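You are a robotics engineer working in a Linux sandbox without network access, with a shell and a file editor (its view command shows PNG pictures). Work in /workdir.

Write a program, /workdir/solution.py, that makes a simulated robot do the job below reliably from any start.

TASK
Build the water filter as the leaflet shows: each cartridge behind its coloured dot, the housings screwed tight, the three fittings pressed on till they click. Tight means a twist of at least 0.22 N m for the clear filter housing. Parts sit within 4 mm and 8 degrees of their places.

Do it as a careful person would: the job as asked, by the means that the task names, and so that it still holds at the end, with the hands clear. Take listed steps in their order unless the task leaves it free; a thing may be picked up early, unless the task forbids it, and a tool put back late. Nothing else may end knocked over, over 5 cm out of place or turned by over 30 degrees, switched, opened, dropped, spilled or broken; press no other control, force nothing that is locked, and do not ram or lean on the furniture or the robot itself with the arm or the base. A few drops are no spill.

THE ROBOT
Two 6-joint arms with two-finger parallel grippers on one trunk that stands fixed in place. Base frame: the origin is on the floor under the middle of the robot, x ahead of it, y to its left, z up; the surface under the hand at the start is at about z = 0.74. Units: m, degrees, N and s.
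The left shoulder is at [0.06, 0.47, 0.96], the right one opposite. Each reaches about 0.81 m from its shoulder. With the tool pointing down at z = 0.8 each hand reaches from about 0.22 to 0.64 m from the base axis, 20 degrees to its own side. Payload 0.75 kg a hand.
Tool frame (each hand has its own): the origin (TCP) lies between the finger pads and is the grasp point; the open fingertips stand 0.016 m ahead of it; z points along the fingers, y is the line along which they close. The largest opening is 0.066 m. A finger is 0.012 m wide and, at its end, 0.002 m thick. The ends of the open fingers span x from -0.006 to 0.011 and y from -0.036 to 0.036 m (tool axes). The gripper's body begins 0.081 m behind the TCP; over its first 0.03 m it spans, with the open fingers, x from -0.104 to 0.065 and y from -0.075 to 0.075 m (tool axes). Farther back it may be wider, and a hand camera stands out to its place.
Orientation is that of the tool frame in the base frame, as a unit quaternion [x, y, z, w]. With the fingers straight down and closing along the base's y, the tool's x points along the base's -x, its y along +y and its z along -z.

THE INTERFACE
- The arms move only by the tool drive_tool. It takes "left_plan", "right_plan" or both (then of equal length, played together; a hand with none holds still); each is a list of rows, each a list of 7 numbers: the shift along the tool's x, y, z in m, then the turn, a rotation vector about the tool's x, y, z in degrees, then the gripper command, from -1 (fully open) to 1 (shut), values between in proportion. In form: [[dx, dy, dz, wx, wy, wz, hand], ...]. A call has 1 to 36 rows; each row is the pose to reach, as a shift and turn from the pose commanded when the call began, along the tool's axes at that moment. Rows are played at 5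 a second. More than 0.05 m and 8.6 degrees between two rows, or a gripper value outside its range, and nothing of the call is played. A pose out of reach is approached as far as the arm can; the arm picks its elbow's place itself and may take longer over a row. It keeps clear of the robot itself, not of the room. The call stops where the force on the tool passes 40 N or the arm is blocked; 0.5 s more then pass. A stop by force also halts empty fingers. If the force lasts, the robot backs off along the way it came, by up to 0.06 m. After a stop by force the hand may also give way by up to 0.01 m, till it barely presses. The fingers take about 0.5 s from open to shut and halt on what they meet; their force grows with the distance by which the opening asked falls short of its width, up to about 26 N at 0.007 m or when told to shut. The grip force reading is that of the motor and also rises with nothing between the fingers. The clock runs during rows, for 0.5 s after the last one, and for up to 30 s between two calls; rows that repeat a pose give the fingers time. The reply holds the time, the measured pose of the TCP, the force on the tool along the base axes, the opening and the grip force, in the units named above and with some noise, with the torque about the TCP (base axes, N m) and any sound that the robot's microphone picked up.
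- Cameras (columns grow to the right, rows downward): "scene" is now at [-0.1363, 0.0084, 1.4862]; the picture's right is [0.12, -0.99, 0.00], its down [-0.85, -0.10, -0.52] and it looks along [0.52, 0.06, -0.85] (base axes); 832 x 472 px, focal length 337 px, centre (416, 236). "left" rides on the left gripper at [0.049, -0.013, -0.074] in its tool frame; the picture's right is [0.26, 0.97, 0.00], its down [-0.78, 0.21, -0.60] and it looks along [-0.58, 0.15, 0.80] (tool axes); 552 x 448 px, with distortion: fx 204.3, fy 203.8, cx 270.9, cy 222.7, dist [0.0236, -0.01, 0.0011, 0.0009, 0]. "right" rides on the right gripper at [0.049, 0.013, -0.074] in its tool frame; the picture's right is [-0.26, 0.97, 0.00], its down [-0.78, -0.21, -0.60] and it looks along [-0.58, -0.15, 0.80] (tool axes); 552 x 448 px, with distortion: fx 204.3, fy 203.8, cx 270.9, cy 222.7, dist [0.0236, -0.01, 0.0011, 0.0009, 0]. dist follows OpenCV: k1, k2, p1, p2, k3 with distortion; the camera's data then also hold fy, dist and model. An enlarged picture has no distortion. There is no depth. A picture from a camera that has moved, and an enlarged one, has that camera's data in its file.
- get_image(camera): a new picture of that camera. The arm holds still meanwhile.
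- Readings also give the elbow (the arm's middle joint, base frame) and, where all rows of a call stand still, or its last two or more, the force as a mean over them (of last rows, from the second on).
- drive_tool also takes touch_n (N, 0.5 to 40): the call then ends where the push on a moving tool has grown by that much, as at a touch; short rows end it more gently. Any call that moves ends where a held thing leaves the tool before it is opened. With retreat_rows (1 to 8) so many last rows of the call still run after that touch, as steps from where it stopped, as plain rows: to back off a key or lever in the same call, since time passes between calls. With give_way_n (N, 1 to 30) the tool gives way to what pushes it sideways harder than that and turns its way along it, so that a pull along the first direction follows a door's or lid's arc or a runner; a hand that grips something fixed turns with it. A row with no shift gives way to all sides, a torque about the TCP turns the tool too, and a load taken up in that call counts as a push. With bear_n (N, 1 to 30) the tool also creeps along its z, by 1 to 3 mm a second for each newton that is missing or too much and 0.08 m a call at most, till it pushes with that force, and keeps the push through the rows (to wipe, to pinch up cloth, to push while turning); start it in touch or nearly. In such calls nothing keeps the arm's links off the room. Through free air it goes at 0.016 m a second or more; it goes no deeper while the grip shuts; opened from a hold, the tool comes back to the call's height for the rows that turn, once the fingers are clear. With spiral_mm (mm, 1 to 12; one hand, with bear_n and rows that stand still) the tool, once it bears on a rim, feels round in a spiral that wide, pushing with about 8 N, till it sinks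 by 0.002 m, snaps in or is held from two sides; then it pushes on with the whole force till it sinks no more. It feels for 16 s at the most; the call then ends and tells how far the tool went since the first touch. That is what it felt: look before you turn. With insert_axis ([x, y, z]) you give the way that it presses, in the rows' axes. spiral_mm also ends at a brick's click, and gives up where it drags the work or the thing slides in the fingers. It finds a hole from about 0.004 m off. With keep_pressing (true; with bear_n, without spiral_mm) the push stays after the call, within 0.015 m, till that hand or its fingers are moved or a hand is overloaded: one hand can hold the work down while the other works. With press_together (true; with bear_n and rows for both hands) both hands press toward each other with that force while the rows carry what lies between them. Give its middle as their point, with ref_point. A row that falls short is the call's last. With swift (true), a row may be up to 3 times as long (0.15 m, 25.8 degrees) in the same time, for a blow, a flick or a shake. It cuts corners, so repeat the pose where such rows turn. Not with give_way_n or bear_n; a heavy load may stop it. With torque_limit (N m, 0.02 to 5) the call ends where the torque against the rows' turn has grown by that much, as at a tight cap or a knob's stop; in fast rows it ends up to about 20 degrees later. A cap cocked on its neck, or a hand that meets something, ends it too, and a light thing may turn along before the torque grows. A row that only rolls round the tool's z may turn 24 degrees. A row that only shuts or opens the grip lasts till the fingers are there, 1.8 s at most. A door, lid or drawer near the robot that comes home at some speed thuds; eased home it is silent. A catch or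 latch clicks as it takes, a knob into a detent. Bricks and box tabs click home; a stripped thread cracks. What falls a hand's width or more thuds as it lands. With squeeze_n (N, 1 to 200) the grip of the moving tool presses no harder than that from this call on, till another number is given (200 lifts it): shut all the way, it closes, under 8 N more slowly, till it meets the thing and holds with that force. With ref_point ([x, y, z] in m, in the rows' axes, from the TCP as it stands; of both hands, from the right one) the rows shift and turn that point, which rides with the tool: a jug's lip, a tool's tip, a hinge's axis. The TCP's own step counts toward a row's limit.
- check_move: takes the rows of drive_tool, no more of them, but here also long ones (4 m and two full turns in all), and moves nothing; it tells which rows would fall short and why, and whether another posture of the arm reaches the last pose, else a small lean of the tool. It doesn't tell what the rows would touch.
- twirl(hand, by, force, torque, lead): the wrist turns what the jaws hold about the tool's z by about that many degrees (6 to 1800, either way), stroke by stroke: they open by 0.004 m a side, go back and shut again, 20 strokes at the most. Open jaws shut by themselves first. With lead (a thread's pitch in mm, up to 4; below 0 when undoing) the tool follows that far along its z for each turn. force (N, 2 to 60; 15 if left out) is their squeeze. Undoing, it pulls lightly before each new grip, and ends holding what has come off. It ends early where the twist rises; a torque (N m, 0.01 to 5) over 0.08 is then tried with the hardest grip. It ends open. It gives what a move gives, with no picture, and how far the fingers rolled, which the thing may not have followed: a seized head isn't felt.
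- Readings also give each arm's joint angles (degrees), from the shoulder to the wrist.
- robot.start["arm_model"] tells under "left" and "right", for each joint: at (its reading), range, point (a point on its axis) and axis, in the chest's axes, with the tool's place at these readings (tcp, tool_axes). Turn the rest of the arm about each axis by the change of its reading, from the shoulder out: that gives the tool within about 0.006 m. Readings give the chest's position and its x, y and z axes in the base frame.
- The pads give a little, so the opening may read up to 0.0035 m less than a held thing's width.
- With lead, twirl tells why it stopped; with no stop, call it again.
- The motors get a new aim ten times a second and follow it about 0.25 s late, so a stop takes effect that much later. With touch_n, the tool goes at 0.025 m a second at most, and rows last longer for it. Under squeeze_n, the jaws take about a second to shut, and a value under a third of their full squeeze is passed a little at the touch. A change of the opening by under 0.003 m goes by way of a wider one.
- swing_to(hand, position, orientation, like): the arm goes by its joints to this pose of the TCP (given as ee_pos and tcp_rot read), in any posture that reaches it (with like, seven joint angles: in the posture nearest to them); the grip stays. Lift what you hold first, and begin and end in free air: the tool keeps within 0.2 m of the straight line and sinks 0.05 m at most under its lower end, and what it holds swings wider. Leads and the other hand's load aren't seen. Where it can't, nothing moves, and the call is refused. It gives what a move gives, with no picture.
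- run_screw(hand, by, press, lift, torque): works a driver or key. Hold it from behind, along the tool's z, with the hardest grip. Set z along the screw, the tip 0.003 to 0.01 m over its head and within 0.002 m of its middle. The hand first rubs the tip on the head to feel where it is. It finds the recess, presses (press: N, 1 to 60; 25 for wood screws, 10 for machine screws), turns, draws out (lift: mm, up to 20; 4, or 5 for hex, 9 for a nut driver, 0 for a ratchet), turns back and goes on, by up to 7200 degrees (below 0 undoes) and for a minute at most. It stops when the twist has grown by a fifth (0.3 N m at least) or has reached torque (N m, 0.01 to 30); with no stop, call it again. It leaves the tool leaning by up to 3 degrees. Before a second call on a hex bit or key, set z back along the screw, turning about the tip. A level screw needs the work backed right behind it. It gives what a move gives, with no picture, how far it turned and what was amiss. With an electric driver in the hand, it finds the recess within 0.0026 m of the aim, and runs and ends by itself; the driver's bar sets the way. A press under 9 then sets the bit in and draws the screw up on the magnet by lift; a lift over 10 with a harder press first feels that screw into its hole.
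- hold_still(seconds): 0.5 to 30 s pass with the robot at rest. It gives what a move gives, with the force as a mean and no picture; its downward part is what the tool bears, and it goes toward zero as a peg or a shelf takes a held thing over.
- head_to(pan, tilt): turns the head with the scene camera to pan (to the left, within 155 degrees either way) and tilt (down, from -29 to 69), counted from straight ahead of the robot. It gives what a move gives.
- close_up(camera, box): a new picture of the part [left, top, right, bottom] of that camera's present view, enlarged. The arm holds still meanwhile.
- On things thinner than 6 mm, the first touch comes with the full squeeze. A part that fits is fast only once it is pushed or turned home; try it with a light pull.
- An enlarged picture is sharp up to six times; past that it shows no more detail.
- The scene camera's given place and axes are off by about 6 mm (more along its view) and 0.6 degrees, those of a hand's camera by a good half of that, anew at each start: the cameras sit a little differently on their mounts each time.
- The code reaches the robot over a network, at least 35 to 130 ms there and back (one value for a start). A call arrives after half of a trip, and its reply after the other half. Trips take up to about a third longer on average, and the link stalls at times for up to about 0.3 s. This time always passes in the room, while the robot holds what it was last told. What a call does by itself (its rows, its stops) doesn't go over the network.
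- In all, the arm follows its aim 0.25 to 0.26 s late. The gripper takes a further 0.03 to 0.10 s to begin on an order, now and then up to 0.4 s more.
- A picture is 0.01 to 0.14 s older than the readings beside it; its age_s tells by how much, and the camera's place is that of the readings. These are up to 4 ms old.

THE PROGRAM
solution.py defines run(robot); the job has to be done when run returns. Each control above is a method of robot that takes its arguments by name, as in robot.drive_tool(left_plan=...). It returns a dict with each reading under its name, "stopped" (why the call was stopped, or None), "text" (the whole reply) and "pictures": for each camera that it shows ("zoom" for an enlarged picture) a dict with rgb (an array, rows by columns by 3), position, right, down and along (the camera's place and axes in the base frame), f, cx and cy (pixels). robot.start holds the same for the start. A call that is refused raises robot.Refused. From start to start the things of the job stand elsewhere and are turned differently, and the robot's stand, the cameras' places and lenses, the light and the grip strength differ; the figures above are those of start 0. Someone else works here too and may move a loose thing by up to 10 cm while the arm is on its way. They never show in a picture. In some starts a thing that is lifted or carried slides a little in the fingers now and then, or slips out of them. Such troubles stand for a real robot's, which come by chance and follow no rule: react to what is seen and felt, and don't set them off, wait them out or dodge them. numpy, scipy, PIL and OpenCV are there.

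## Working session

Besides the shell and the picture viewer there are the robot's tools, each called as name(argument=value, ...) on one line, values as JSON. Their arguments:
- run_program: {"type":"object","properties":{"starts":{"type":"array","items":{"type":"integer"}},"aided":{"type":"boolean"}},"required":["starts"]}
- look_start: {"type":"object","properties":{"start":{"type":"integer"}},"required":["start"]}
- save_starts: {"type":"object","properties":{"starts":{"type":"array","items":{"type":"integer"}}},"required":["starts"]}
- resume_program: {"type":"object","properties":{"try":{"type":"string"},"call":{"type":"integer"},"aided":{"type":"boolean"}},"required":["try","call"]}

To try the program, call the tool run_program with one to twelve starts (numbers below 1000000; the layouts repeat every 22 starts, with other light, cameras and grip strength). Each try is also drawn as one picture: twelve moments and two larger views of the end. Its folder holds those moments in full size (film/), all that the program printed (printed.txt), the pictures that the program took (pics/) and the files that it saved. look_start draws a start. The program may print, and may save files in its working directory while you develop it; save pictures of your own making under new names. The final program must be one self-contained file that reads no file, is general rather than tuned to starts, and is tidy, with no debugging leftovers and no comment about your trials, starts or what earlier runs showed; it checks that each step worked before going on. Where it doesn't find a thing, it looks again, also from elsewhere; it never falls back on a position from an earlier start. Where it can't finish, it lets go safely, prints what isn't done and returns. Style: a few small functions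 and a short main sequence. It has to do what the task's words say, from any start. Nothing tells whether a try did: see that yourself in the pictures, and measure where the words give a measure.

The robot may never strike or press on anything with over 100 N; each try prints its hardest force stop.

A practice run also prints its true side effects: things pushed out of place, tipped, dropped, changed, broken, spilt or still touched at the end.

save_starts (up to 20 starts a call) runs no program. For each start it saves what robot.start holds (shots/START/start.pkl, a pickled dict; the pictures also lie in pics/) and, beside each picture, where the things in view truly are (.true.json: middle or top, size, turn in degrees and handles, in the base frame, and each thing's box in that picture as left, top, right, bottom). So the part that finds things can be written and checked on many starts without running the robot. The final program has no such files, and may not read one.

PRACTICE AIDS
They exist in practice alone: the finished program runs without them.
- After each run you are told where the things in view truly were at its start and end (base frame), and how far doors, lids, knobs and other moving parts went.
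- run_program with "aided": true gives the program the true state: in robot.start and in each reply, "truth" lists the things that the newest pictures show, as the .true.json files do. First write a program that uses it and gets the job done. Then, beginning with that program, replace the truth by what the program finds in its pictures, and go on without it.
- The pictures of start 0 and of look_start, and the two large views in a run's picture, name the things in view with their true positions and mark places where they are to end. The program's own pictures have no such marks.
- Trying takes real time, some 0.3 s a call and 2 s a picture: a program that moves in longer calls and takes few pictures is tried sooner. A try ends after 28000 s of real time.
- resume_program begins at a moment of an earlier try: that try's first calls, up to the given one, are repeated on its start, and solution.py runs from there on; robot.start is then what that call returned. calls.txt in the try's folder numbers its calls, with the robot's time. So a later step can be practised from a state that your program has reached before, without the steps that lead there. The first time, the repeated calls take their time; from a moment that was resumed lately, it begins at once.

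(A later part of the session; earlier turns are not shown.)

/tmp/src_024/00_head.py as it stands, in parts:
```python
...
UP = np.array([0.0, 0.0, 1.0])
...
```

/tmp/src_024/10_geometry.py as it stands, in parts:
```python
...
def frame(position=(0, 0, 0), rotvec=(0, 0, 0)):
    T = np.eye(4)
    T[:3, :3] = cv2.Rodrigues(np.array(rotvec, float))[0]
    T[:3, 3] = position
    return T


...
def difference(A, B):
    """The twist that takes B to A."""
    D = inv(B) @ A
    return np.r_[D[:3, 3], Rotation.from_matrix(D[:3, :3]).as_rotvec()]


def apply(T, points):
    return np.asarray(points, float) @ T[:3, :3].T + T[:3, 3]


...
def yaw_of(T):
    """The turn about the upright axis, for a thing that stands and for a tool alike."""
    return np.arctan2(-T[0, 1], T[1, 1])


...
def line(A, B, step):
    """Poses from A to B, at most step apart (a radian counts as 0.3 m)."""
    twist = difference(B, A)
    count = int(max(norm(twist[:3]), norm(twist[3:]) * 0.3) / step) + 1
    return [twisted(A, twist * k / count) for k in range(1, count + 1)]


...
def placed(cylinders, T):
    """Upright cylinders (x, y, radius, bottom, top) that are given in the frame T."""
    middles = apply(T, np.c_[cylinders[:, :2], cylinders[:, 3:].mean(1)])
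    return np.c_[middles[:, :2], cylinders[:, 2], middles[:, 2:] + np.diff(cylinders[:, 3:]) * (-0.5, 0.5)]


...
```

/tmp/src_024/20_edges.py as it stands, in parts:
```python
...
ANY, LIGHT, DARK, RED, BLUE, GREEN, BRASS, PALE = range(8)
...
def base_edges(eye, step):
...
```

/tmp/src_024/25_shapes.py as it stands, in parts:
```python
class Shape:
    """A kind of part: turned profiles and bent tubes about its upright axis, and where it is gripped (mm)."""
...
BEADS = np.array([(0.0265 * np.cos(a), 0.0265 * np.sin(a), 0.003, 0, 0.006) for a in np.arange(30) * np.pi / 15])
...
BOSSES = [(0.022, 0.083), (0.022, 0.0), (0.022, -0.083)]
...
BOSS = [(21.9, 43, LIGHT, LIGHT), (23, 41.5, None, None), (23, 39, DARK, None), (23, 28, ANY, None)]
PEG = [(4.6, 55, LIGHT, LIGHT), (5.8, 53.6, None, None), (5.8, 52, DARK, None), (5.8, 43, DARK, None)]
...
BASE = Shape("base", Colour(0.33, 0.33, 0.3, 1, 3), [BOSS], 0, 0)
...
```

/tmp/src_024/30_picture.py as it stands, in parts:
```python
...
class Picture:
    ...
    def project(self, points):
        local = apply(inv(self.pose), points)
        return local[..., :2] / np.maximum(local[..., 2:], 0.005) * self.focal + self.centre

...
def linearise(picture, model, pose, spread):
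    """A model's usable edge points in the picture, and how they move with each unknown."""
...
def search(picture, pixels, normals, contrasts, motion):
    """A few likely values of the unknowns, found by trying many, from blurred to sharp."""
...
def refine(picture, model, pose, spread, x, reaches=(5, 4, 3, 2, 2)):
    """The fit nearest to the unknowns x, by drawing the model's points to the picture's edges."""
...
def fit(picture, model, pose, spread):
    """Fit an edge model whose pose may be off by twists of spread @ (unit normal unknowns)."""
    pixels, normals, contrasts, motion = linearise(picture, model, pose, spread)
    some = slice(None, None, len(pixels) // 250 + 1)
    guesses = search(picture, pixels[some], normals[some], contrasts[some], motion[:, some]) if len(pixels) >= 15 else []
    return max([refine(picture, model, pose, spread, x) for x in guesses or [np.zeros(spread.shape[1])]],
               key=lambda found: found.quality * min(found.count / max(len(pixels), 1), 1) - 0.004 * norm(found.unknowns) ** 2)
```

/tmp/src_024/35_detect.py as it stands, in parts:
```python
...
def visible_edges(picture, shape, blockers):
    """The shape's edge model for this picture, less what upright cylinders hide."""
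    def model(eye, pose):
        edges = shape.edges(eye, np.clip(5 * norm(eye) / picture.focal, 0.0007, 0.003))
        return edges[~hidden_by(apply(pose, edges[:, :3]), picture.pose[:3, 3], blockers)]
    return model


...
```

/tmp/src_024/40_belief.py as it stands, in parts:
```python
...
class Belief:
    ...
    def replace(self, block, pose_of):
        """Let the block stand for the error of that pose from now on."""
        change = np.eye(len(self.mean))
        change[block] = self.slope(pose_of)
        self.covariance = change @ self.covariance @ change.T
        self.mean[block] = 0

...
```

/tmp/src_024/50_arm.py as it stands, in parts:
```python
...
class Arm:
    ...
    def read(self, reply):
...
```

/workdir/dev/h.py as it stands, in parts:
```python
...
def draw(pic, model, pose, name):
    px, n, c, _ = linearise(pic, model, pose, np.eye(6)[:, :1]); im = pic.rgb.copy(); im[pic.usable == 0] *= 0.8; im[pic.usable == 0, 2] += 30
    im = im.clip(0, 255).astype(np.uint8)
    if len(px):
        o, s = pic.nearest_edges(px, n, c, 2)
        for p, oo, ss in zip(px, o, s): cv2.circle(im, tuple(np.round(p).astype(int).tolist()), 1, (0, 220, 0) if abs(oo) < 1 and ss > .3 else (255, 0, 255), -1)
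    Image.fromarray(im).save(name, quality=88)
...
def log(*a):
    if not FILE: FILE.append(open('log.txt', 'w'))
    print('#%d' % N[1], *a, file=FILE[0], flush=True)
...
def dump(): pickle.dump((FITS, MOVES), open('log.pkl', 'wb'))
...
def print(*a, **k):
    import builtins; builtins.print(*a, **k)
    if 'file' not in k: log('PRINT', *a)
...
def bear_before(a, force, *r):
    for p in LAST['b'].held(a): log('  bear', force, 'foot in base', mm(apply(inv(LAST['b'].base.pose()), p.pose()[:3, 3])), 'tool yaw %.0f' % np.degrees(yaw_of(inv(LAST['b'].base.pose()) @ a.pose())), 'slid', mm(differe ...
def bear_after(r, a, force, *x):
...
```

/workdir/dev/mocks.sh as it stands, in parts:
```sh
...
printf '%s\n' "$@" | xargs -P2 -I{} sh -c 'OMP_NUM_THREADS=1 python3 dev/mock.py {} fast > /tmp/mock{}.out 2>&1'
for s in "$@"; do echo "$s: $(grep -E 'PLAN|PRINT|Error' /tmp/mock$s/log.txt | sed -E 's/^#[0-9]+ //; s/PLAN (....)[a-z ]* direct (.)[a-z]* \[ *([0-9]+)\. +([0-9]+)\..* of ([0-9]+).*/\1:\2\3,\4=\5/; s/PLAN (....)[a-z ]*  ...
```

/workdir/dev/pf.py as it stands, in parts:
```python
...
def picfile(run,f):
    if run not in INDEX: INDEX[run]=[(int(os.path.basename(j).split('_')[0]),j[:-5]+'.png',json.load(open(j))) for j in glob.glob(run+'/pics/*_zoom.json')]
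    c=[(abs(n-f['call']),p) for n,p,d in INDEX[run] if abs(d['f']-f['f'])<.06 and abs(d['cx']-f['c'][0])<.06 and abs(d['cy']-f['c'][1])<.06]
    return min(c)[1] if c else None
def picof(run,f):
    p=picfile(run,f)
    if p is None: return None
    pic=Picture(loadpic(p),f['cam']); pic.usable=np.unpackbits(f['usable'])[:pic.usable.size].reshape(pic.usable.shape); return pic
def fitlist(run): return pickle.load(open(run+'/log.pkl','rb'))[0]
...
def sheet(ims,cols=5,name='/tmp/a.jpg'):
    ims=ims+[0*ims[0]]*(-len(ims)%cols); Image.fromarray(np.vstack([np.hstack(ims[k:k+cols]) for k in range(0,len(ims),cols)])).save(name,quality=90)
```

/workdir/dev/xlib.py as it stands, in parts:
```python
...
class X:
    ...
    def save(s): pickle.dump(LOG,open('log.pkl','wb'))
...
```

```bash
cd /workdir; grep -h FREE runs/025_start{0,9}/log.txt; cat > dev/ins.py <<'E'
# compact insertion statistics from logs: python3 dev/ins.py runs/X ...
import sys,re
v=lambda s:' '.join('%g'%float(x) for x in re.findall(r'-?\d+\.?\d*(?:e-?\d+)?',s))
for d in sys.argv[1:]:
    out=[];cur=''
    for l in open(d+'/log.txt'):
        l=l.rstrip(); n=l.split()[0] if l else ''
        if ' PLAN ' in l:
            out.append(cur); m=re.search(r'PLAN (.*?) (direct|RELAY.*?\]) (\w+) \[(.*?)\]',l); cur='%s %s%s %s %s'%(n,m[1][:5],'' if m[2]=='direct' else '>',m[3][0],v(m[4]))
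        elif ' bear ' in l and 'foot' in l:
            x=v(l).split(); cur+='\n   %s b%s at %s y%s'%(n,x[1],' '.join(x[2:5]),x[5])+(' slid %s'%' '.join(x[6:]) if max(abs(float(k)) for k in x[6:])>1.5 else '')
        elif 'first touch' in l and ' at ' in cur: cur+=' went '+' '.join('%g'%round(float(x)*1000,1) for x in re.search(r'touch: \[(.*?)\]',l)[1].split(','))+(' snap' if 'snap' in l else '')+('' if 'sank' in l else ' NOSINK')
        elif ' sunk ' in l: cur+=' to '+v(l.split('[')[1].split(']')[0])+' F '+v(l.split('[')[2].split(']')[0])
        elif ' sits ' in l: cur+=' sits '+v(l.split('[')[1])
        elif 'PRINT' in l: cur+=' !!'+n+l.split('PRINT')[1].replace(' setback: the','')
    print(d); print('\n'.join(out[1:]+[cur]))
E
python3 dev/ins.py runs/025*
```

```text
#49 FREE 1 6 [-0.5  0.2 -4.1] 1.7 s [-0.8  0.2  0.5]
#51 FREE 1 20 [ -0.1  -0.3 -14.4] 4.6 s [ 1.4 -0.1  2.2]
#53 FREE 2 6 [ 0.4  0.2 -7.3] 1.8 s [ 0.1 -0.4  1.2]
#55 FREE 2 16 [  0.6  -0.5 -21.4] 3.8 s [0.  0.8 0.4]
#57 FREE 3 6 [ -0.5  -0.1 -11.5] 1.8 s [ 0.6 -0.4  1.5]
#49 FREE 1 6 [-0.8  0.  -4.1] 1.8 s [ 1.5 -1.5  0.6]
#51 FREE 1 20 [ -0.4   0.6 -13.7] 4.5 s [ 0.8 -0.1  0.7]
#53 FREE 2 6 [ -0.2   0.2 -10.2] 1.8 s [ 0.3 -1.1  0.8]
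#55 FREE 2 16 [ -0.    0.2 -26.8] 3.8 s [0.4 0.4 0.4]
#57 FREE 3 6 [ -0.8   0.7 -11.9] 1.8 s [ 0.1 -1.1  0.9]
runs/025_start0
#92 ring l 15 30 290
   #115 b2 at 22.5 -0.1 46.8 y-40 to 23.1 -0.7 28.3 F -0.8 0.9 6.2 sits 0.6 0.1 0.6 -0 -0.2 -0.1 sits 0.2 -0 -1.1 0.1 -0.1 -0
#125 ring l 0 320 250
   #149 b2 at 21.7 83.4 47.4 y-150 to 21.6 83.6 29.6 F -1.7 1.8 5.6 sits -0.7 -0.7 1.8 -0.2 0.1 0.1 sits -0.3 -0.8 -1 -0.1 -0.2 0
#159 ring l 40 60 240
   #182 b2 at 22.6 -83.1 47.3 y-61 to 22.2 -83.5 39.7 F -0.6 1.4 2.8 !!#187 ring has turned in the fingers
   #192 b2 at -141.3 162.2 6.2 y20 slid -0.8 -0.9 -0.1 -11.9 6.6 0 to -141.8 162.5 0.9 F -1.5 1.2 3.1
#200 ring l 30 70 240 !!#216 call cap
runs/025_start11
#115 ring r 10 60 350
   #138 b2 at 21.6 0.3 46 y48 to 22.7 1.1 30.5 F -0.5 -0.7 4.9 sits 1 0.9 2.8 0.4 -0.2 0.2 sits 0.1 0.6 -0.7 -0.1 0.3 -0
#148 ring r 25 150 260
   #173 b2 at 21.5 83.2 46.7 y48 to 22.4 84.1 32 F 0.7 0.2 4.1
   #174 b3 at 22.4 84.1 32 y48 to 22.4 84 31.9 F -0.4 -1 6
   #192 b2 at 21.7 83.7 47.2 y48 to 22.3 83.9 31.8 F -1.8 -1.5 3.7
   #193 b3 at 22.3 83.9 31.8 y48 to 22.3 83.9 31.8 F -2.5 -2.2 4.8
   #208 b2 at 22.1 82.2 46.5 y48 to 22.3 83.1 31.5 F -0.2 -1.1 4
   #209 b3 at 22.3 83.1 31.5 y48 to 22.2 83.1 31.5 F 0.7 -0.4 5.2 sits 1.3 2.5 4 0.1 0.3 -0.1 sits 0.2 -0.1 -1 0.2 0.1 0 !!#216 call cap
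runs/025_start16
#76 ring l 25 50 260
   #103 b2 at 21.5 -0.3 47.6 y-51 slid -0.1 -0.1 -0.2 0.8 -1.9 -0 to 22.3 -0.7 30.7 F -4.5 2.9 3.7 sits 5.2 -0.5 2.8 0.4 -0.3 -0.2 sits 0 -0.9 -1.7 0.2 -0.4 -0
#113 ring l 10 300 20
   #136 b2 at 21.7 82.8 46.5 y-40 to 22.9 81.8 28.3 F -3.2 3 5.8 sits 2.1 -0.5 0.6 -0.3 -0.1 0 sits -0.2 -0.3 -0.6 -0.2 -0.1 0
#146 ring l 40 310 350
   #178 b2 at 21.3 -82.9 44.7 y-61 to 23 -84.2 28.7 F 4.7 -4.2 3.1 sits 0 -1.6 0.5 -0.1 0 -0.1 sits 0.2 -0.1 -1 -0.3 0.1 0 !!#184 Not done: dev stop
runs/025_start3
#75 ring r 20 340 50
   #106 b2 at 21.8 0.8 46.1 y32 to 21.9 0.2 33.9 F -1.7 -1.3 0.1
   #107 b3 at 21.9 0.2 33.9 y32 to 21.9 0.3 32.8 F -0.6 -0.7 2.5 !!#112 ring has slipped
#118 ring r 25 70 340
   #141 b2 at 22.3 -0.5 46.5 y51 to 22.7 0.7 34.7 F -3 -2.6 3.8
   #142 b3 at 22.7 0.7 34.7 y51 to 22.8 0.8 34.7 F -3.5 -1.8 4.2
   #154 b2 at 22.4 0.1 46.9 y51 to 23.4 0.5 42.9 F 0 -0.5 4
   #165 b2 at 22.1 -1.5 47 y52 slid 0 -0 -0.1 -1.7 0.9 -0 to 22.2 -1.2 42.4 F -1.8 -0.9 2.9
   #184 b2 at 22.3 0.6 45.9 y52 slid 0 -0 -0.1 -1.8 1 -0.1 to 22.7 0.7 42.6 F -0.1 -0.3 2.6
   #203 b2 at 22.5 -1 47.1 y51 slid -0.1 -0.3 -0 -5.2 2.7 -0.1 to 23.1 -0.4 45.6 F 1.1 0.2 3.8
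   #215 b2 at 22.7 -0.7 47.1 y51 slid -0.1 -0.4 -0 -5.8 3 -0.1 to 22.8 -0.4 42.8 F -1.3 -1.6 2.8 !!#216 call cap
runs/025_start9
#76 ring r 30 120 290
   #96 b2 at 22.4 -0.2 47 y48 slid 0.4 -0.6 -5 -1.4 -0.5 0.1 to 22.7 0.6 27.6 F -0.4 -0.3 4.1 sits 0.1 -1.7 -1.6 -0.1 -0.1 0.3 sits 0.2 1.2 -0.3 0.1 0.2 0
#107 ring l 30 40 280
   #133 b2 at 22.3 82.7 45.9 y-42 to 22.6 82.6 38 F -1 0.4 2.7
   #134 b3 at 22.6 82.6 38 y-42 to 22.2 82.9 35.3 F -4.1 4.2 5.7 !!#139 ring has turned in the fingers
   #145 b2 at -105.3 182 6 y39 slid -0.4 -0.2 -0.5 -9.5 13.6 0.3 to -105.4 182.5 1.2 F -5.6 5.6 8.6
#153 ring l 25 30 290
   #185 b2 at 21.8 83.4 46.6 y-44 to 22.3 82.9 37.3 F -2.5 2.2 3.3
   #186 b3 at 22.3 82.9 37.3 y-44 to 22.3 82.9 35.6 F -3.4 2.7 3.7 !!#191 ring has turned in the fingers !!#196 hand met something on its way down
#202 ring l 35 70 290 !!#216 call cap
```

```bash
cd /workdir; cat > /tmp/v4.py <<'E'
import re,glob,numpy as np,matplotlib; matplotlib.use('Agg'); import matplotlib.pyplot as plt
num=lambda s:[float(x) for x in re.findall(r'-?\d+\.?\d*(?:e-?\d+)?',s)]
fig,ax=plt.subplots(2,4,figsize=(16,8))
for run,A in zip(sorted(glob.glob('runs/024*')),ax.ravel()):
    L=open(run+'/log.txt').read().split('\n'); E=[]
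    for k,l in enumerate(L):
        if 'foot in base' in l:
            j=next(i for i in range(k+1,len(L)) if 'sunk' in L[i] or 'END' in L[i])
            if 'END' not in L[j]: E.append((num(l),num(L[j])))
        if 'PLAN' in l: E.append(None)
    R=[]
    for e,n in zip(E,E[1:]):
        if e and n and e[0][1]==1:
            a,b=e; d=np.array([b[1]-22,(b[2]+41.5)%83-41.5]); y=np.radians(a[5]); c,s=np.cos(y),np.sin(y)
            rv=np.array(n[0][9:11])-a[9:11]   # part axes
            R.append([c*d[0]+s*d[1],-s*d[0]+c*d[1],b[3],np.hypot(*rv),b[6]])
    R=np.array(R); sc=A.scatter(R[:,0],R[:,1],c=R[:,3],s=np.clip(44.5-R[:,2],.3,9)*22,vmin=0,vmax=4,cmap='jet'); A.set_title(run[5:]+' pivot>1: %d/%d'%((R[:,3]>1).sum(),len(R))); A.set_xlim(-3,3); A.set_ylim(-3,3); A.grid()
plt.tight_layout(); plt.savefig('/tmp/a.png',dpi=80)
E
python3 /tmp/v4.py
```

```text
Traceback (most recent call last):
  File "/tmp/v4.py", line 1, in <module>
    import re,glob,numpy as np,matplotlib; matplotlib.use('Agg'); import matplotlib.pyplot as plt
    ^^^^^^^^^^^^^^^^^^^^^^^^^^^^^^^^^^^^^
ModuleNotFoundError: No module named 'matplotlib'
```

View /tmp/a.png

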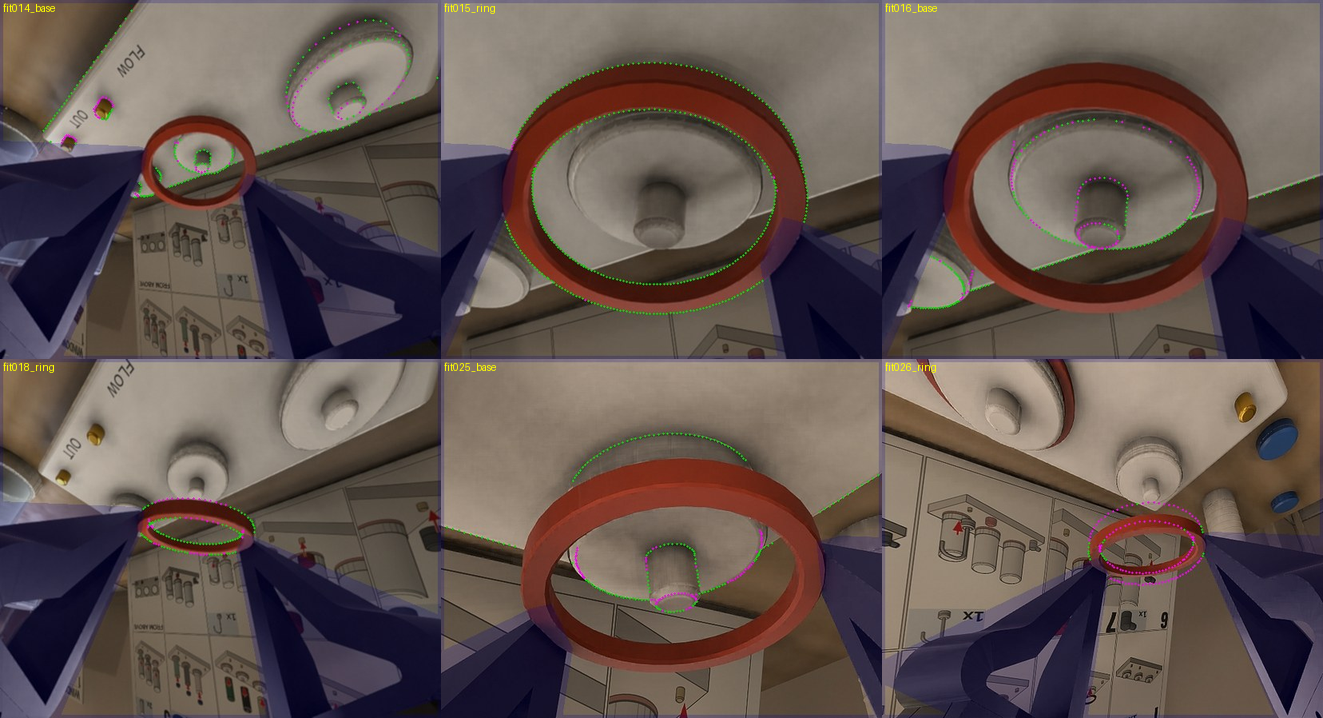

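```bash
cd /workdir; python3 - <<'E'
s=open('/tmp/v4.py').read()
s=s.replace(",matplotlib; matplotlib.use('Agg'); import matplotlib.pyplot as plt",",cv2").replace("fig,ax=plt.subplots(2,4,figsize=(16,8))","ims=[]").replace("for run,A in zip(sorted(glob.glob('runs/024*')),ax.ravel()):","for run in sorted(glob.glob('runs/024*')):")
s=s[:s.index("    R=np.array(R);")]+'''    R=np.array(R); im=np.full((360,360,3),255,np.uint8)
    for r in (60,120): cv2.circle(im,(180,180),r,(200,200,200),1)
    cv2.line(im,(0,180),(360,180),(200,200,200)); cv2.line(im,(180,0),(180,360),(200,200,200))
    for x,y,z,p,F in R: cv2.circle(im,(int(180+60*x),int(180-60*y)),int(np.clip(44.5-z,.7,6)*2),(0,0,255) if p>1 else (0,160,255) if p>.5 else (200,100,0),-1 if F>2.4 else 1)
    cv2.putText(im,run[5:]+' %d/%d'%((R[:,3]>1).sum(),len(R)),(5,15),0,.5,(0,0,0)); ims.append(im)
cv2.imwrite('/tmp/a.png',np.vstack([np.hstack(ims[:4]),np.hstack(ims[4:])]))
'''
exec(s)
E
```

```text
(no output)
```

View /tmp/a.png

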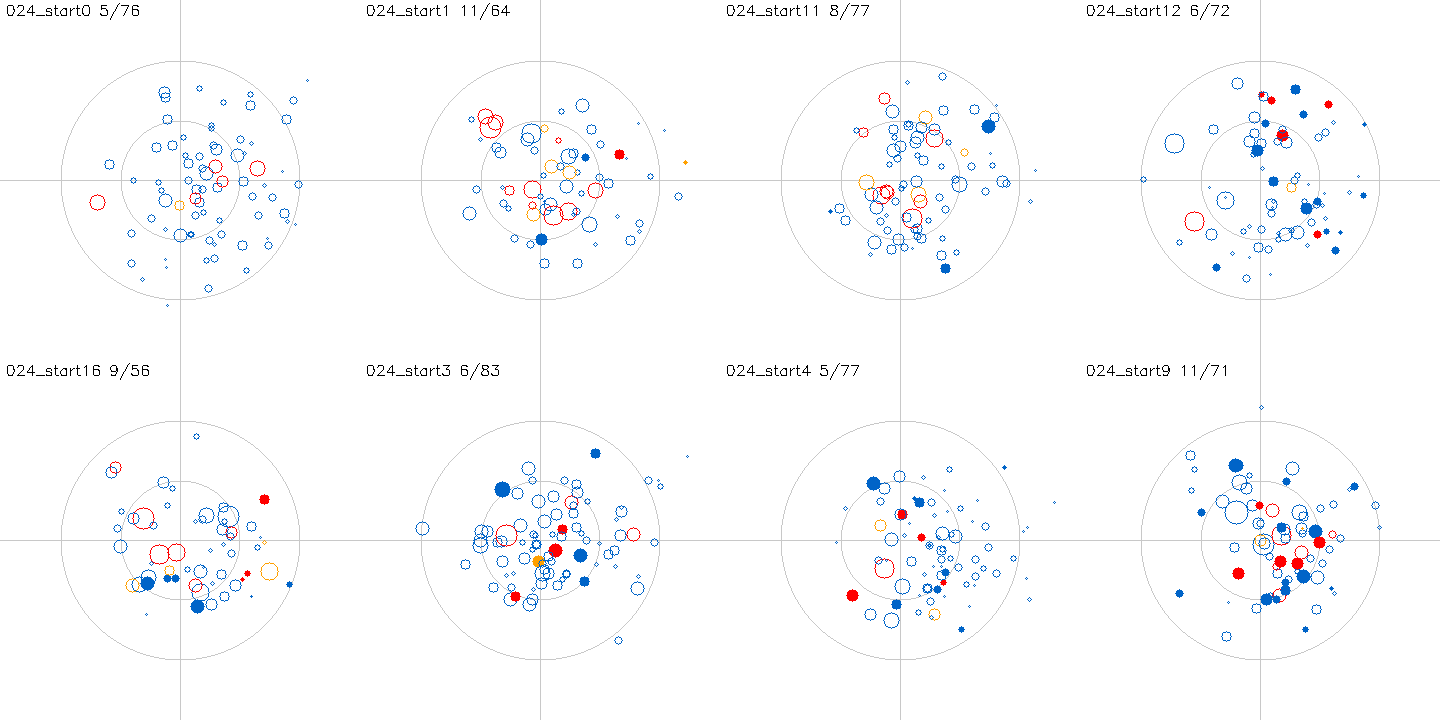

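```bash
cd /workdir; cat > /tmp/v5.py <<'E'
exec(open('dev/pf.py').read())
ims=[]
for st,call in ((0,182),(3,106),(3,141),(3,154),(9,133),(9,185),(11,173),(16,103)):
    run='runs/025_start%d'%st; F=fitlist(run); f=[f for f in F if f['name']=='base' and f['call']<call][-1]; r=[f for f in F if f['name']=='ring' and f['call']<call][-1]
    pic=picof(run,f); im=draw(pic,visible_edges(pic,BASE,placed(BEADS,r['pose'])+(0,0,.001,.001,0)),f['pose'],None,2)
    px=pic.project(apply(r['pose'],np.array([(0,0,-.005)])))[0]*2; w=pic.focal/.1*.07*2
    print(st,call,f['n'],'q%.2f'%f['q'],f['count'],(difference(f['pose'],f['prior'])*[1e3,1e3,1e3,57,57,57]).round(1),np.sqrt(np.diag(f['spread']@f['spread'].T))*[1e3,1e3,1e3,57,57,57])
    ims.append(cv2.resize(cv2.getRectSubPix(im,(int(w),int(w*.8)),tuple(px.tolist())),(500,400),interpolation=cv2.INTER_AREA))
sheet(ims,4)
E
python3 /tmp/v5.py
```

```text
0 182 36 q0.41 277 [ 0.5 -1.  -0.2  0.3  0.4  0.1] [1.06 0.98 0.86 0.33 0.31 0.41]
3 106 16 q0.28 201 [ 2.   0.1  1.   0.  -0.2 -0.1] [0.96 0.97 0.71 0.28 0.33 0.36]
3 141 24 q0.28 297 [-0.7 -1.2 -0.7  0.1  0.  -0. ] [0.95 0.95 0.72 0.29 0.31 0.37]
3 154 28 q0.28 263 [ 1.5  1.2  0.9  0.2 -0.4 -0.4] [1.03 1.02 0.81 0.32 0.33 0.39]
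9 133 25 q0.28 191 [ 1.6 -0.5 -0.1  0.1  0.2  0.1] [1.01 0.99 0.79 0.27 0.32 0.36]
9 185 36 q0.27 201 [ 1.2 -0.  -0.9  0.1  0.1  0.1] [0.97 0.96 0.75 0.27 0.31 0.36]
11 173 31 q0.32 226 [-0.4  0.   0.2 -0.   0.  -0.1] [1.03 0.97 0.85 0.34 0.32 0.39]
16 103 16 q0.30 257 [-0.7  0.9 -0.4 -0.  -0.1 -0. ] [0.88 0.89 0.64 0.29 0.31 0.36]
```

View /tmp/a.jpg

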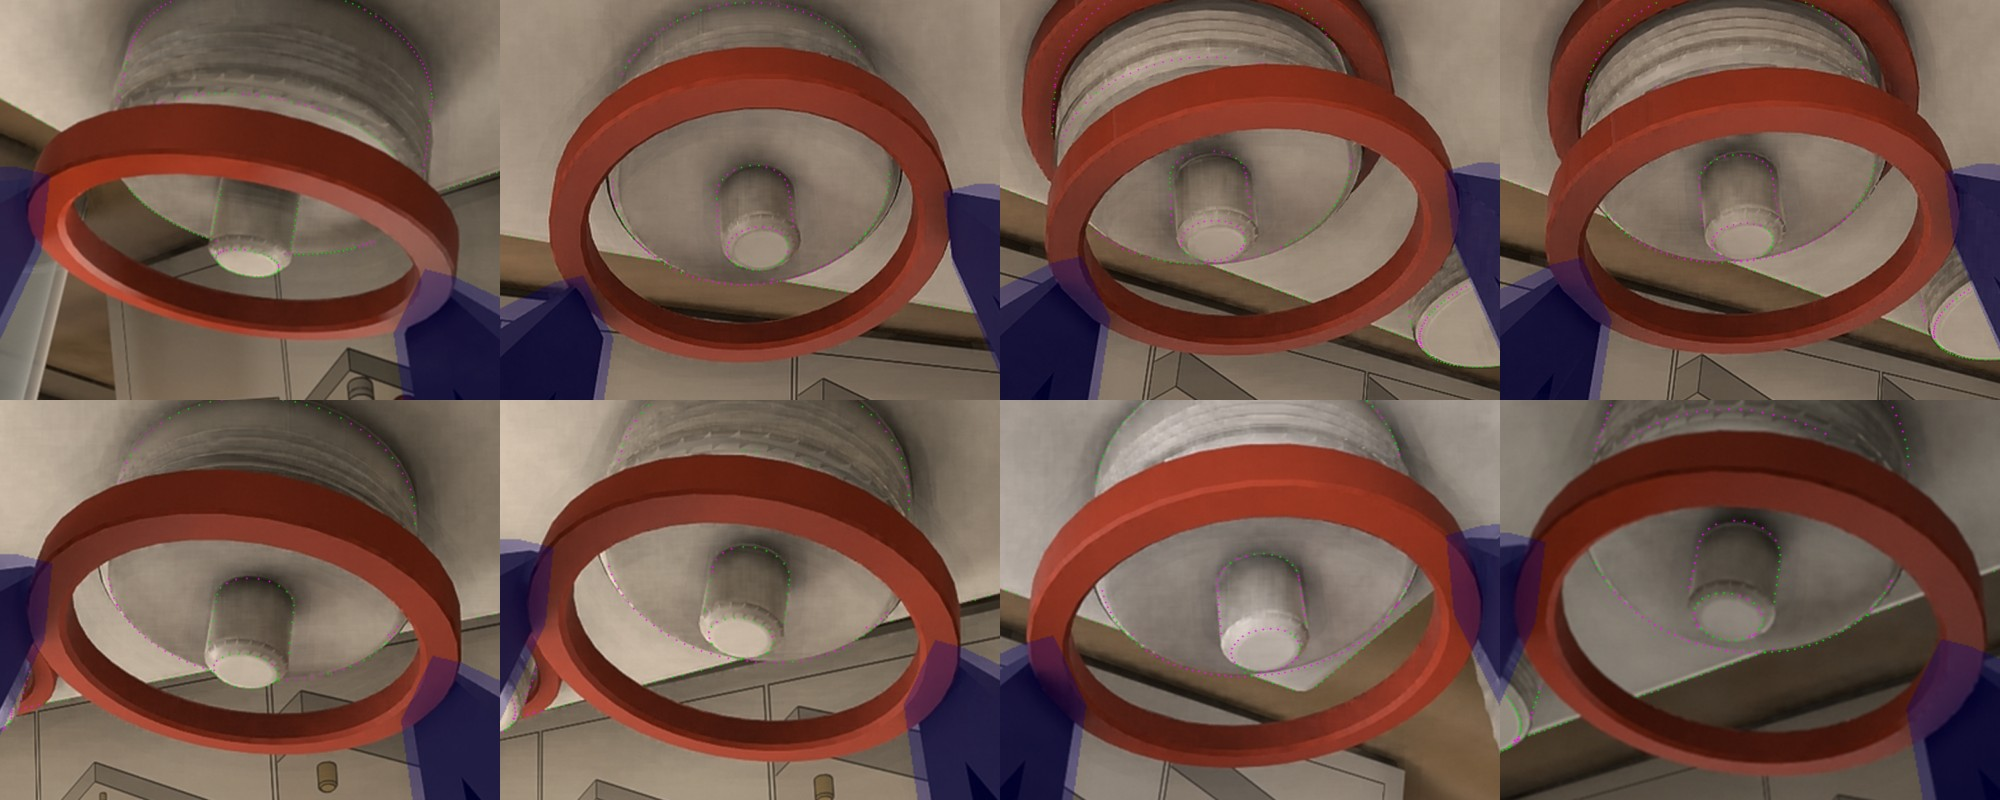

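```bash
cd /workdir; cat > /tmp/v6.py <<'E'
exec(open('dev/pf.py').read())
ims=[]
for st,call in ((3,106),(9,133),(11,173),(16,103)):
    run='runs/025_start%d'%st; F=fitlist(run); B=[f for f in F if f['name']=='base' and f['call']<call]
    for f in B[-1:]:
        pic=picof(run,f); g=pic.rgb.mean(2); lo,hi=np.percentile(g[100:350,150:400],[35,99.5]); lo=hi*.5
        im=np.dstack([((g-lo)/(hi-lo)*255).clip(0,255).astype(np.uint8)]*3); S=3
        im=cv2.resize(im,None,fx=S,fy=S,interpolation=cv2.INTER_CUBIC)
        px,n,c,_=linearise(pic,lambda eye,pose:base_edges(eye,.002),f['pose'],np.eye(6)[:,:1])
        for p in px: cv2.circle(im,tuple(((p+.5)*S-.5).round().astype(int).tolist()),2,(255,0,0),-1)
        at=min(BOSSES,key=lambda at:norm(apply(f['pose'],(*at,0))-f['hand'][:3,3]))
        c=pic.project(apply(f['pose'],np.array([(*at,.043)])))[0]*S
        ims.append(cv2.getRectSubPix(im,(960,620),tuple(c.tolist())))
sheet(ims,2)
E
python3 /tmp/v6.py
```

```text
(no output)
```

View /tmp/a.jpg

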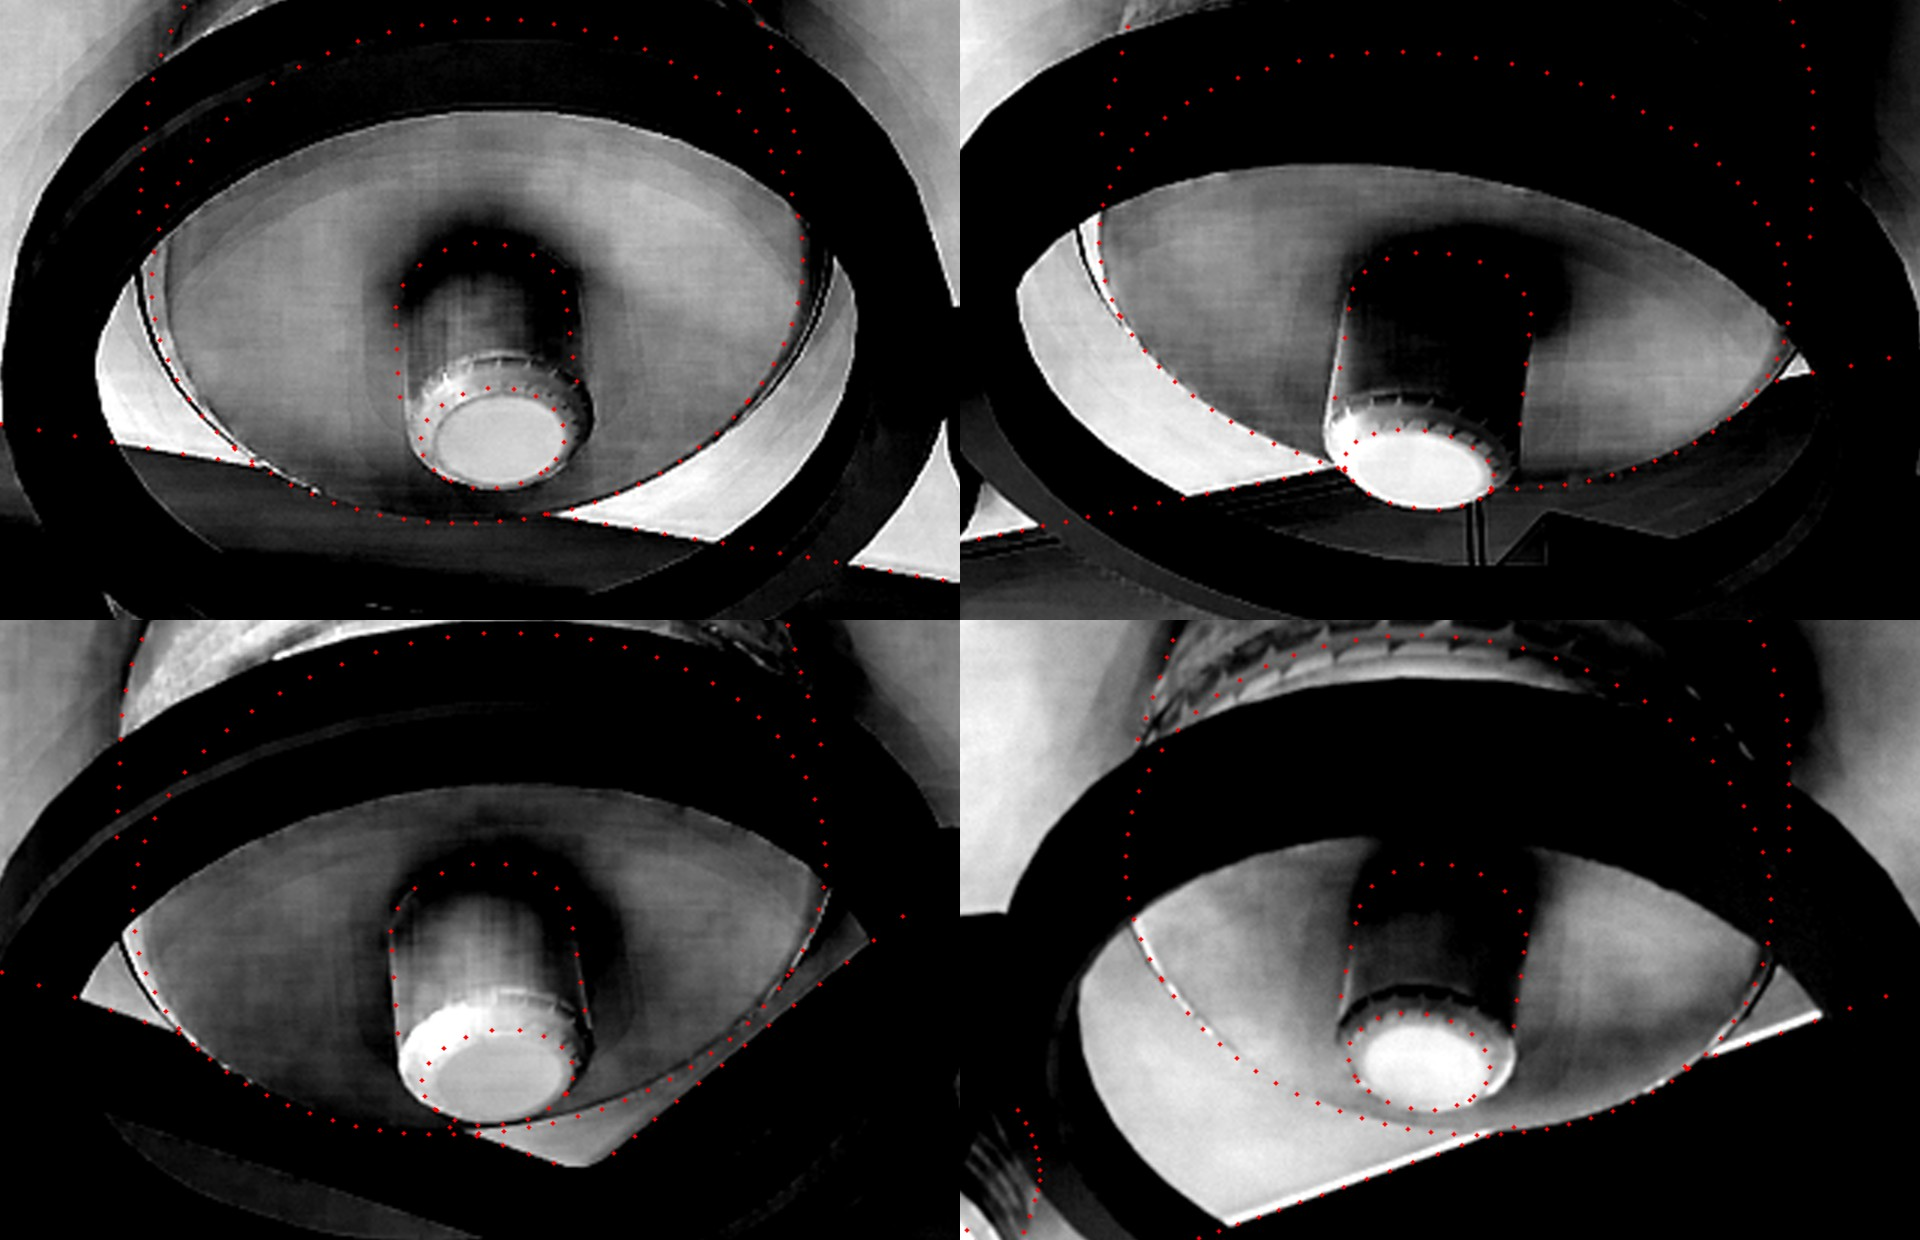

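```bash
cd /workdir; cat > dev/t12.py <<'E'
# base model study: pairs of (wide, local) looks with a ring in hand
exec(open('dev/pf.py').read())
import os
def pairs(per=8):
    if os.path.exists('/tmp/pairs%d.pkl'%per): return pickle.load(open('/tmp/pairs%d.pkl'%per,'rb'))
    out=[]
    for run in sorted(glob.glob('runs/02[45]*')):
        F=[f for f in fitlist(run) if f['camera']!='scene']; P=[]
        for k in range(3,len(F)):
            q=F[k-3:k+1]
            if [f['name'] for f in q]==['ring','base','ring','base'] and q[0]['call']==q[1]['call'] and q[2]['call']==q[3]['call'] and q[3]['call']-q[1]['call']<4 and q[3]['f']>400: P.append(q)
        n=per if '024' in run else per//2
        for q in [P[i] for i in np.unique(np.linspace(0,len(P)-1,n).astype(int))]: out.append((run,q))
    pickle.dump(out,open('/tmp/pairs%d.pkl'%per,'wb')); return out
def load(per=8):
    V=[]
    for run,q in pairs(per):
        v=[]
        for r,f in (q[:2],q[2:]):
            pic=picof(run,f); pic.rgb=None; v.append((pic,f,placed(BEADS,r['pose'])+(0,0,.001,.001,0),r))
        V.append((run,v))
    return V
def model_of(pic,edges,bl):
    sh=Shape("base",BASE.colour,[BOSS],0,0); sh.edges=edges; return visible_edges(pic,sh,bl)
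def boss_of(f): return np.array((*min(BOSSES,key=lambda at:norm(apply(f['pose'],(*at,0))-f['hand'][:3,3])),.043))
def consistency(V,edges,searching=True):
    R=[]
    for run,(w,l) in V:
        go=lambda v,prior: fit(v[0],model_of(v[0],edges,v[2]),prior,v[1]['spread']) if searching else refine(v[0],model_of(v[0],edges,v[2]),prior,v[1]['spread'],np.zeros(6))
        a=go(w,w[1]['prior'] if searching else w[1]['pose']); prior=l[1]['prior']@inv(w[1]['pose'])@a.pose; b=go(l,prior); p=boss_of(l[1])
        Y=frame(rotvec=UP*yaw_of(l[1]['hand']))[:3,:3]
        R.append([*((apply(b.pose,p)-apply(prior,p))@Y*1e3),a.quality,b.quality,*((apply(b.pose,p)-apply(l[1]['pose'],p))@Y*1e3)]); w[0].slopes={}; l[0].slopes={}
    R=np.array(R); print('local-wide mean',R[:,:3].mean(0),'sd',R[:,:3].std(0),'q',R[:,3:5].mean(0).round(3),'vs old',R[:,5:].mean(0),R[:,5:].std(0),flush=True); return R
if __name__=='__main__':
    V=load(); print(len(V)); t=time.time(); consistency(V,base_edges); print(time.time()-t)
    BOSS[:]=[(21.5,43,ANY,ANY),(23,41.5,ANY,None),(23,28,ANY,None)]; PEG[:]=[(4.3,55,LIGHT,None),(5.8,53.5,ANY,ANY),(5.8,43,ANY,None)]
    consistency(V,base_edges)
E
OMP_NUM_THREADS=1 python3 dev/t12.py
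```

```text
79
local-wide mean [0.09 0.11 0.12] sd [1.04 0.8  0.83] q [0.33 0.3 ] vs old [-0.02  0.01  0.19] [1.21 0.82 1.5 ]
127.08072662353516
local-wide mean [0.09 0.19 0.18] sd [1.2  0.84 0.87] q [0.34 0.39] vs old [-0.01  0.12  0.26] [1.21 0.91 1.38]
```

```bash
cd /workdir; cat > /tmp/v7.py <<'E'
s=open('dev/t12.py').read(); exec(s[:s.index("if __name__")])
V=load()[::3]; R=consistency(V,base_edges)
for (run,(w,l)),r in zip(V,R): print(run[5:],w[1]['n'],'f%d'%w[1]['f'],r,'oldq %.2f %.2f'%(w[1]['q'],l[1]['q']),np.sqrt(np.diag(w[1]['spread']@w[1]['spread'].T))[:3]*1e3)
E
OMP_NUM_THREADS=1 python3 /tmp/v7.py
```

```text
local-wide mean [0.03 0.24 0.17] sd [0.96 0.6  0.68] q [0.33 0.32] vs old [-0.58  0.1   0.42] [1.39 0.51 0.99]
024_start0 16 f198 [-0.5  -0.22  0.32  0.05  0.38  0.11 -0.01 -0.22] oldq 0.40 0.39 [2.17 1.94 1.65]
024_start0 166 f198 [ 0.12  0.77 -1.37  0.07  0.35 -0.1  -0.01  0.13] oldq 0.36 0.36 [1.73 1.71 1.35]
024_start0 318 f272 [ 0.3  -0.11  0.24  0.54  0.36  0.   -0.    0.  ] oldq 0.54 0.36 [1.76 1.67 1.4 ]
024_start1 60 f198 [-0.73  0.66  0.52  0.18  0.34 -1.99  0.33  1.75] oldq 0.40 0.37 [1.71 1.71 1.35]
024_start1 193 f278 [ 0.39 -0.71 -0.27  0.54  0.34  0.22 -0.84 -0.54] oldq 0.54 0.35 [1.86 1.77 1.52]
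024_start1 336 f291 [ 0.52 -0.04 -0.43  0.49  0.37  0.   -0.   -0.  ] oldq 0.49 0.37 [1.84 1.74 1.4 ]
024_start11 108 f198 [-1.28  1.22 -0.71  0.24  0.3  -2.53  0.66  3.42] oldq 0.38 0.33 [1.73 1.74 1.33]
024_start11 276 f215 [ 0.32 -0.04  0.21  0.34  0.32 -0.   -0.    0.  ] oldq 0.34 0.32 [1.82 1.69 1.46]
024_start12 14 f202 [ 0.76  0.84 -0.37  0.35  0.31  0.   -0.   -0.  ] oldq 0.35 0.31 [2.33 2.45 1.85]
024_start12 166 f244 [-0.06  0.54  0.99  0.4   0.25  0.    0.   -0.  ] oldq 0.40 0.25 [1.86 1.75 1.42]
024_start12 306 f235 [-1.4   0.53  0.46  0.39  0.25  0.    0.   -0.  ] oldq 0.39 0.25 [1.82 1.71 1.42]
024_start16 51 f198 [-1.85  2.08  0.07  0.11  0.3  -1.85 -0.2   1.8 ] oldq 0.32 0.37 [1.75 1.75 1.36]
024_start16 165 f205 [-1.2   0.54  0.31  0.3   0.38 -0.   -0.   -0.  ] oldq 0.30 0.38 [1.76 1.77 1.32]
024_start16 288 f279 [ 0.01 -0.2   0.27  0.44  0.32 -0.01  0.03 -0.01] oldq 0.45 0.33 [1.8 1.7 1.4]
024_start3 126 f198 [ 0.67 -0.4  -0.01  0.12  0.07 -5.81  2.42  1.63] oldq 0.42 0.37 [1.76 1.75 1.35]
024_start3 294 f236 [-0.13  0.16  0.27  0.37  0.3   0.    0.   -0.  ] oldq 0.37 0.30 [1.85 1.74 1.42]
024_start4 14 f198 [ 0.02  0.28  1.32  0.38  0.35 -0.   -0.    0.  ] oldq 0.38 0.35 [2.2  2.39 1.77]
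024_start4 166 f294 [ 0.27  0.06  0.69  0.48  0.42  0.    0.01 -0.  ] oldq 0.47 0.42 [1.86 1.75 1.44]
024_start4 318 f291 [-0.13 -0.21  0.44  0.47  0.42  0.06  0.14 -0.09] oldq 0.47 0.41 [1.83 1.73 1.41]
024_start9 65 f198 [ 2.38  0.25  1.58  0.13  0.28 -3.73  0.35  3.2 ] oldq 0.32 0.31 [1.73 1.73 1.33]
024_start9 208 f216 [-1.11 -0.02 -0.01  0.29  0.28 -0.   -0.    0.  ] oldq 0.29 0.28 [1.83 1.71 1.45]
024_start9 365 f203 [ 0.56 -0.13 -0.55  0.41  0.31  0.   -0.   -0.  ] oldq 0.41 0.31 [1.87 1.77 1.41]
025_start0 34 f215 [ 1.54  0.24 -0.82  0.43  0.41 -0.01  0.    0.  ] oldq 0.40 0.41 [2.25 2.01 1.58]
025_start16 14 f204 [-1.19 -0.03 -0.36  0.35  0.3   0.01 -0.01  0.  ] oldq 0.35 0.30 [2.35 2.45 1.85]
025_start3 14 f198 [ 1.55 -0.9   1.05  0.37  0.28 -0.    0.    0.  ] oldq 0.37 0.28 [2.42 2.41 1.72]
025_start3 42 f214 [ 0.37  0.67  1.13  0.26  0.28  0.01 -0.01 -0.01] oldq 0.26 0.28 [1.73 1.73 1.32]
025_start9 34 f281 [ 0.72  0.64 -0.49  0.39  0.28 -0.18 -0.23  0.25] oldq 0.37 0.27 [2.09 2.03 1.69]
```

```bash
cd /workdir; cat > /tmp/v8.py <<'E'
exec(open('dev/pf.py').read())
run='runs/023_start5'; f=[f for f in fitlist(run) if f['n']==26][0]; print(picfile(run,f),f['call'])
pic=picof(run,f); S=5
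im=cv2.resize(pic.rgb.clip(0,255).astype(np.uint8),None,fx=S,fy=S,interpolation=cv2.INTER_CUBIC)
at=min(BOSSES,key=lambda at:norm(apply(f['pose'],(*at,0))-f['hand'][:3,3])); c=pic.project(apply(f['pose'],np.array([(*at,.043)])))[0]*S
print(apply(inv(f['pose']),f['cam'][:3,3])-(*at,.043), f['f'])
a=cv2.getRectSubPix(im,(1400,1000),tuple((c+(0,0)).tolist())); Image.fromarray((a.astype(float)*1.4).clip(0,255).astype(np.uint8)).save('/tmp/a.jpg',quality=92)
for run in ('runs/024_start0','runs/025_start3'): print([(f['call'],os.path.basename(picfile(run,f))) for f in fitlist(run)[10:400:45] if f['f']>210])
E
python3 /tmp/v8.py
```

```text
runs/023_start5/pics/132_zoom.png 110
[-0.09  0.08  0.  ] 535.2
[(71, '086_zoom.png'), (252, '290_zoom.png'), (405, '452_zoom.png'), (561, '615_zoom.png'), (726, '785_zoom.png'), (870, '931_zoom.png'), (1021, '1085_zoom.png'), (1197, '1264_zoom.png')]
[(81, '099_zoom.png')]
```

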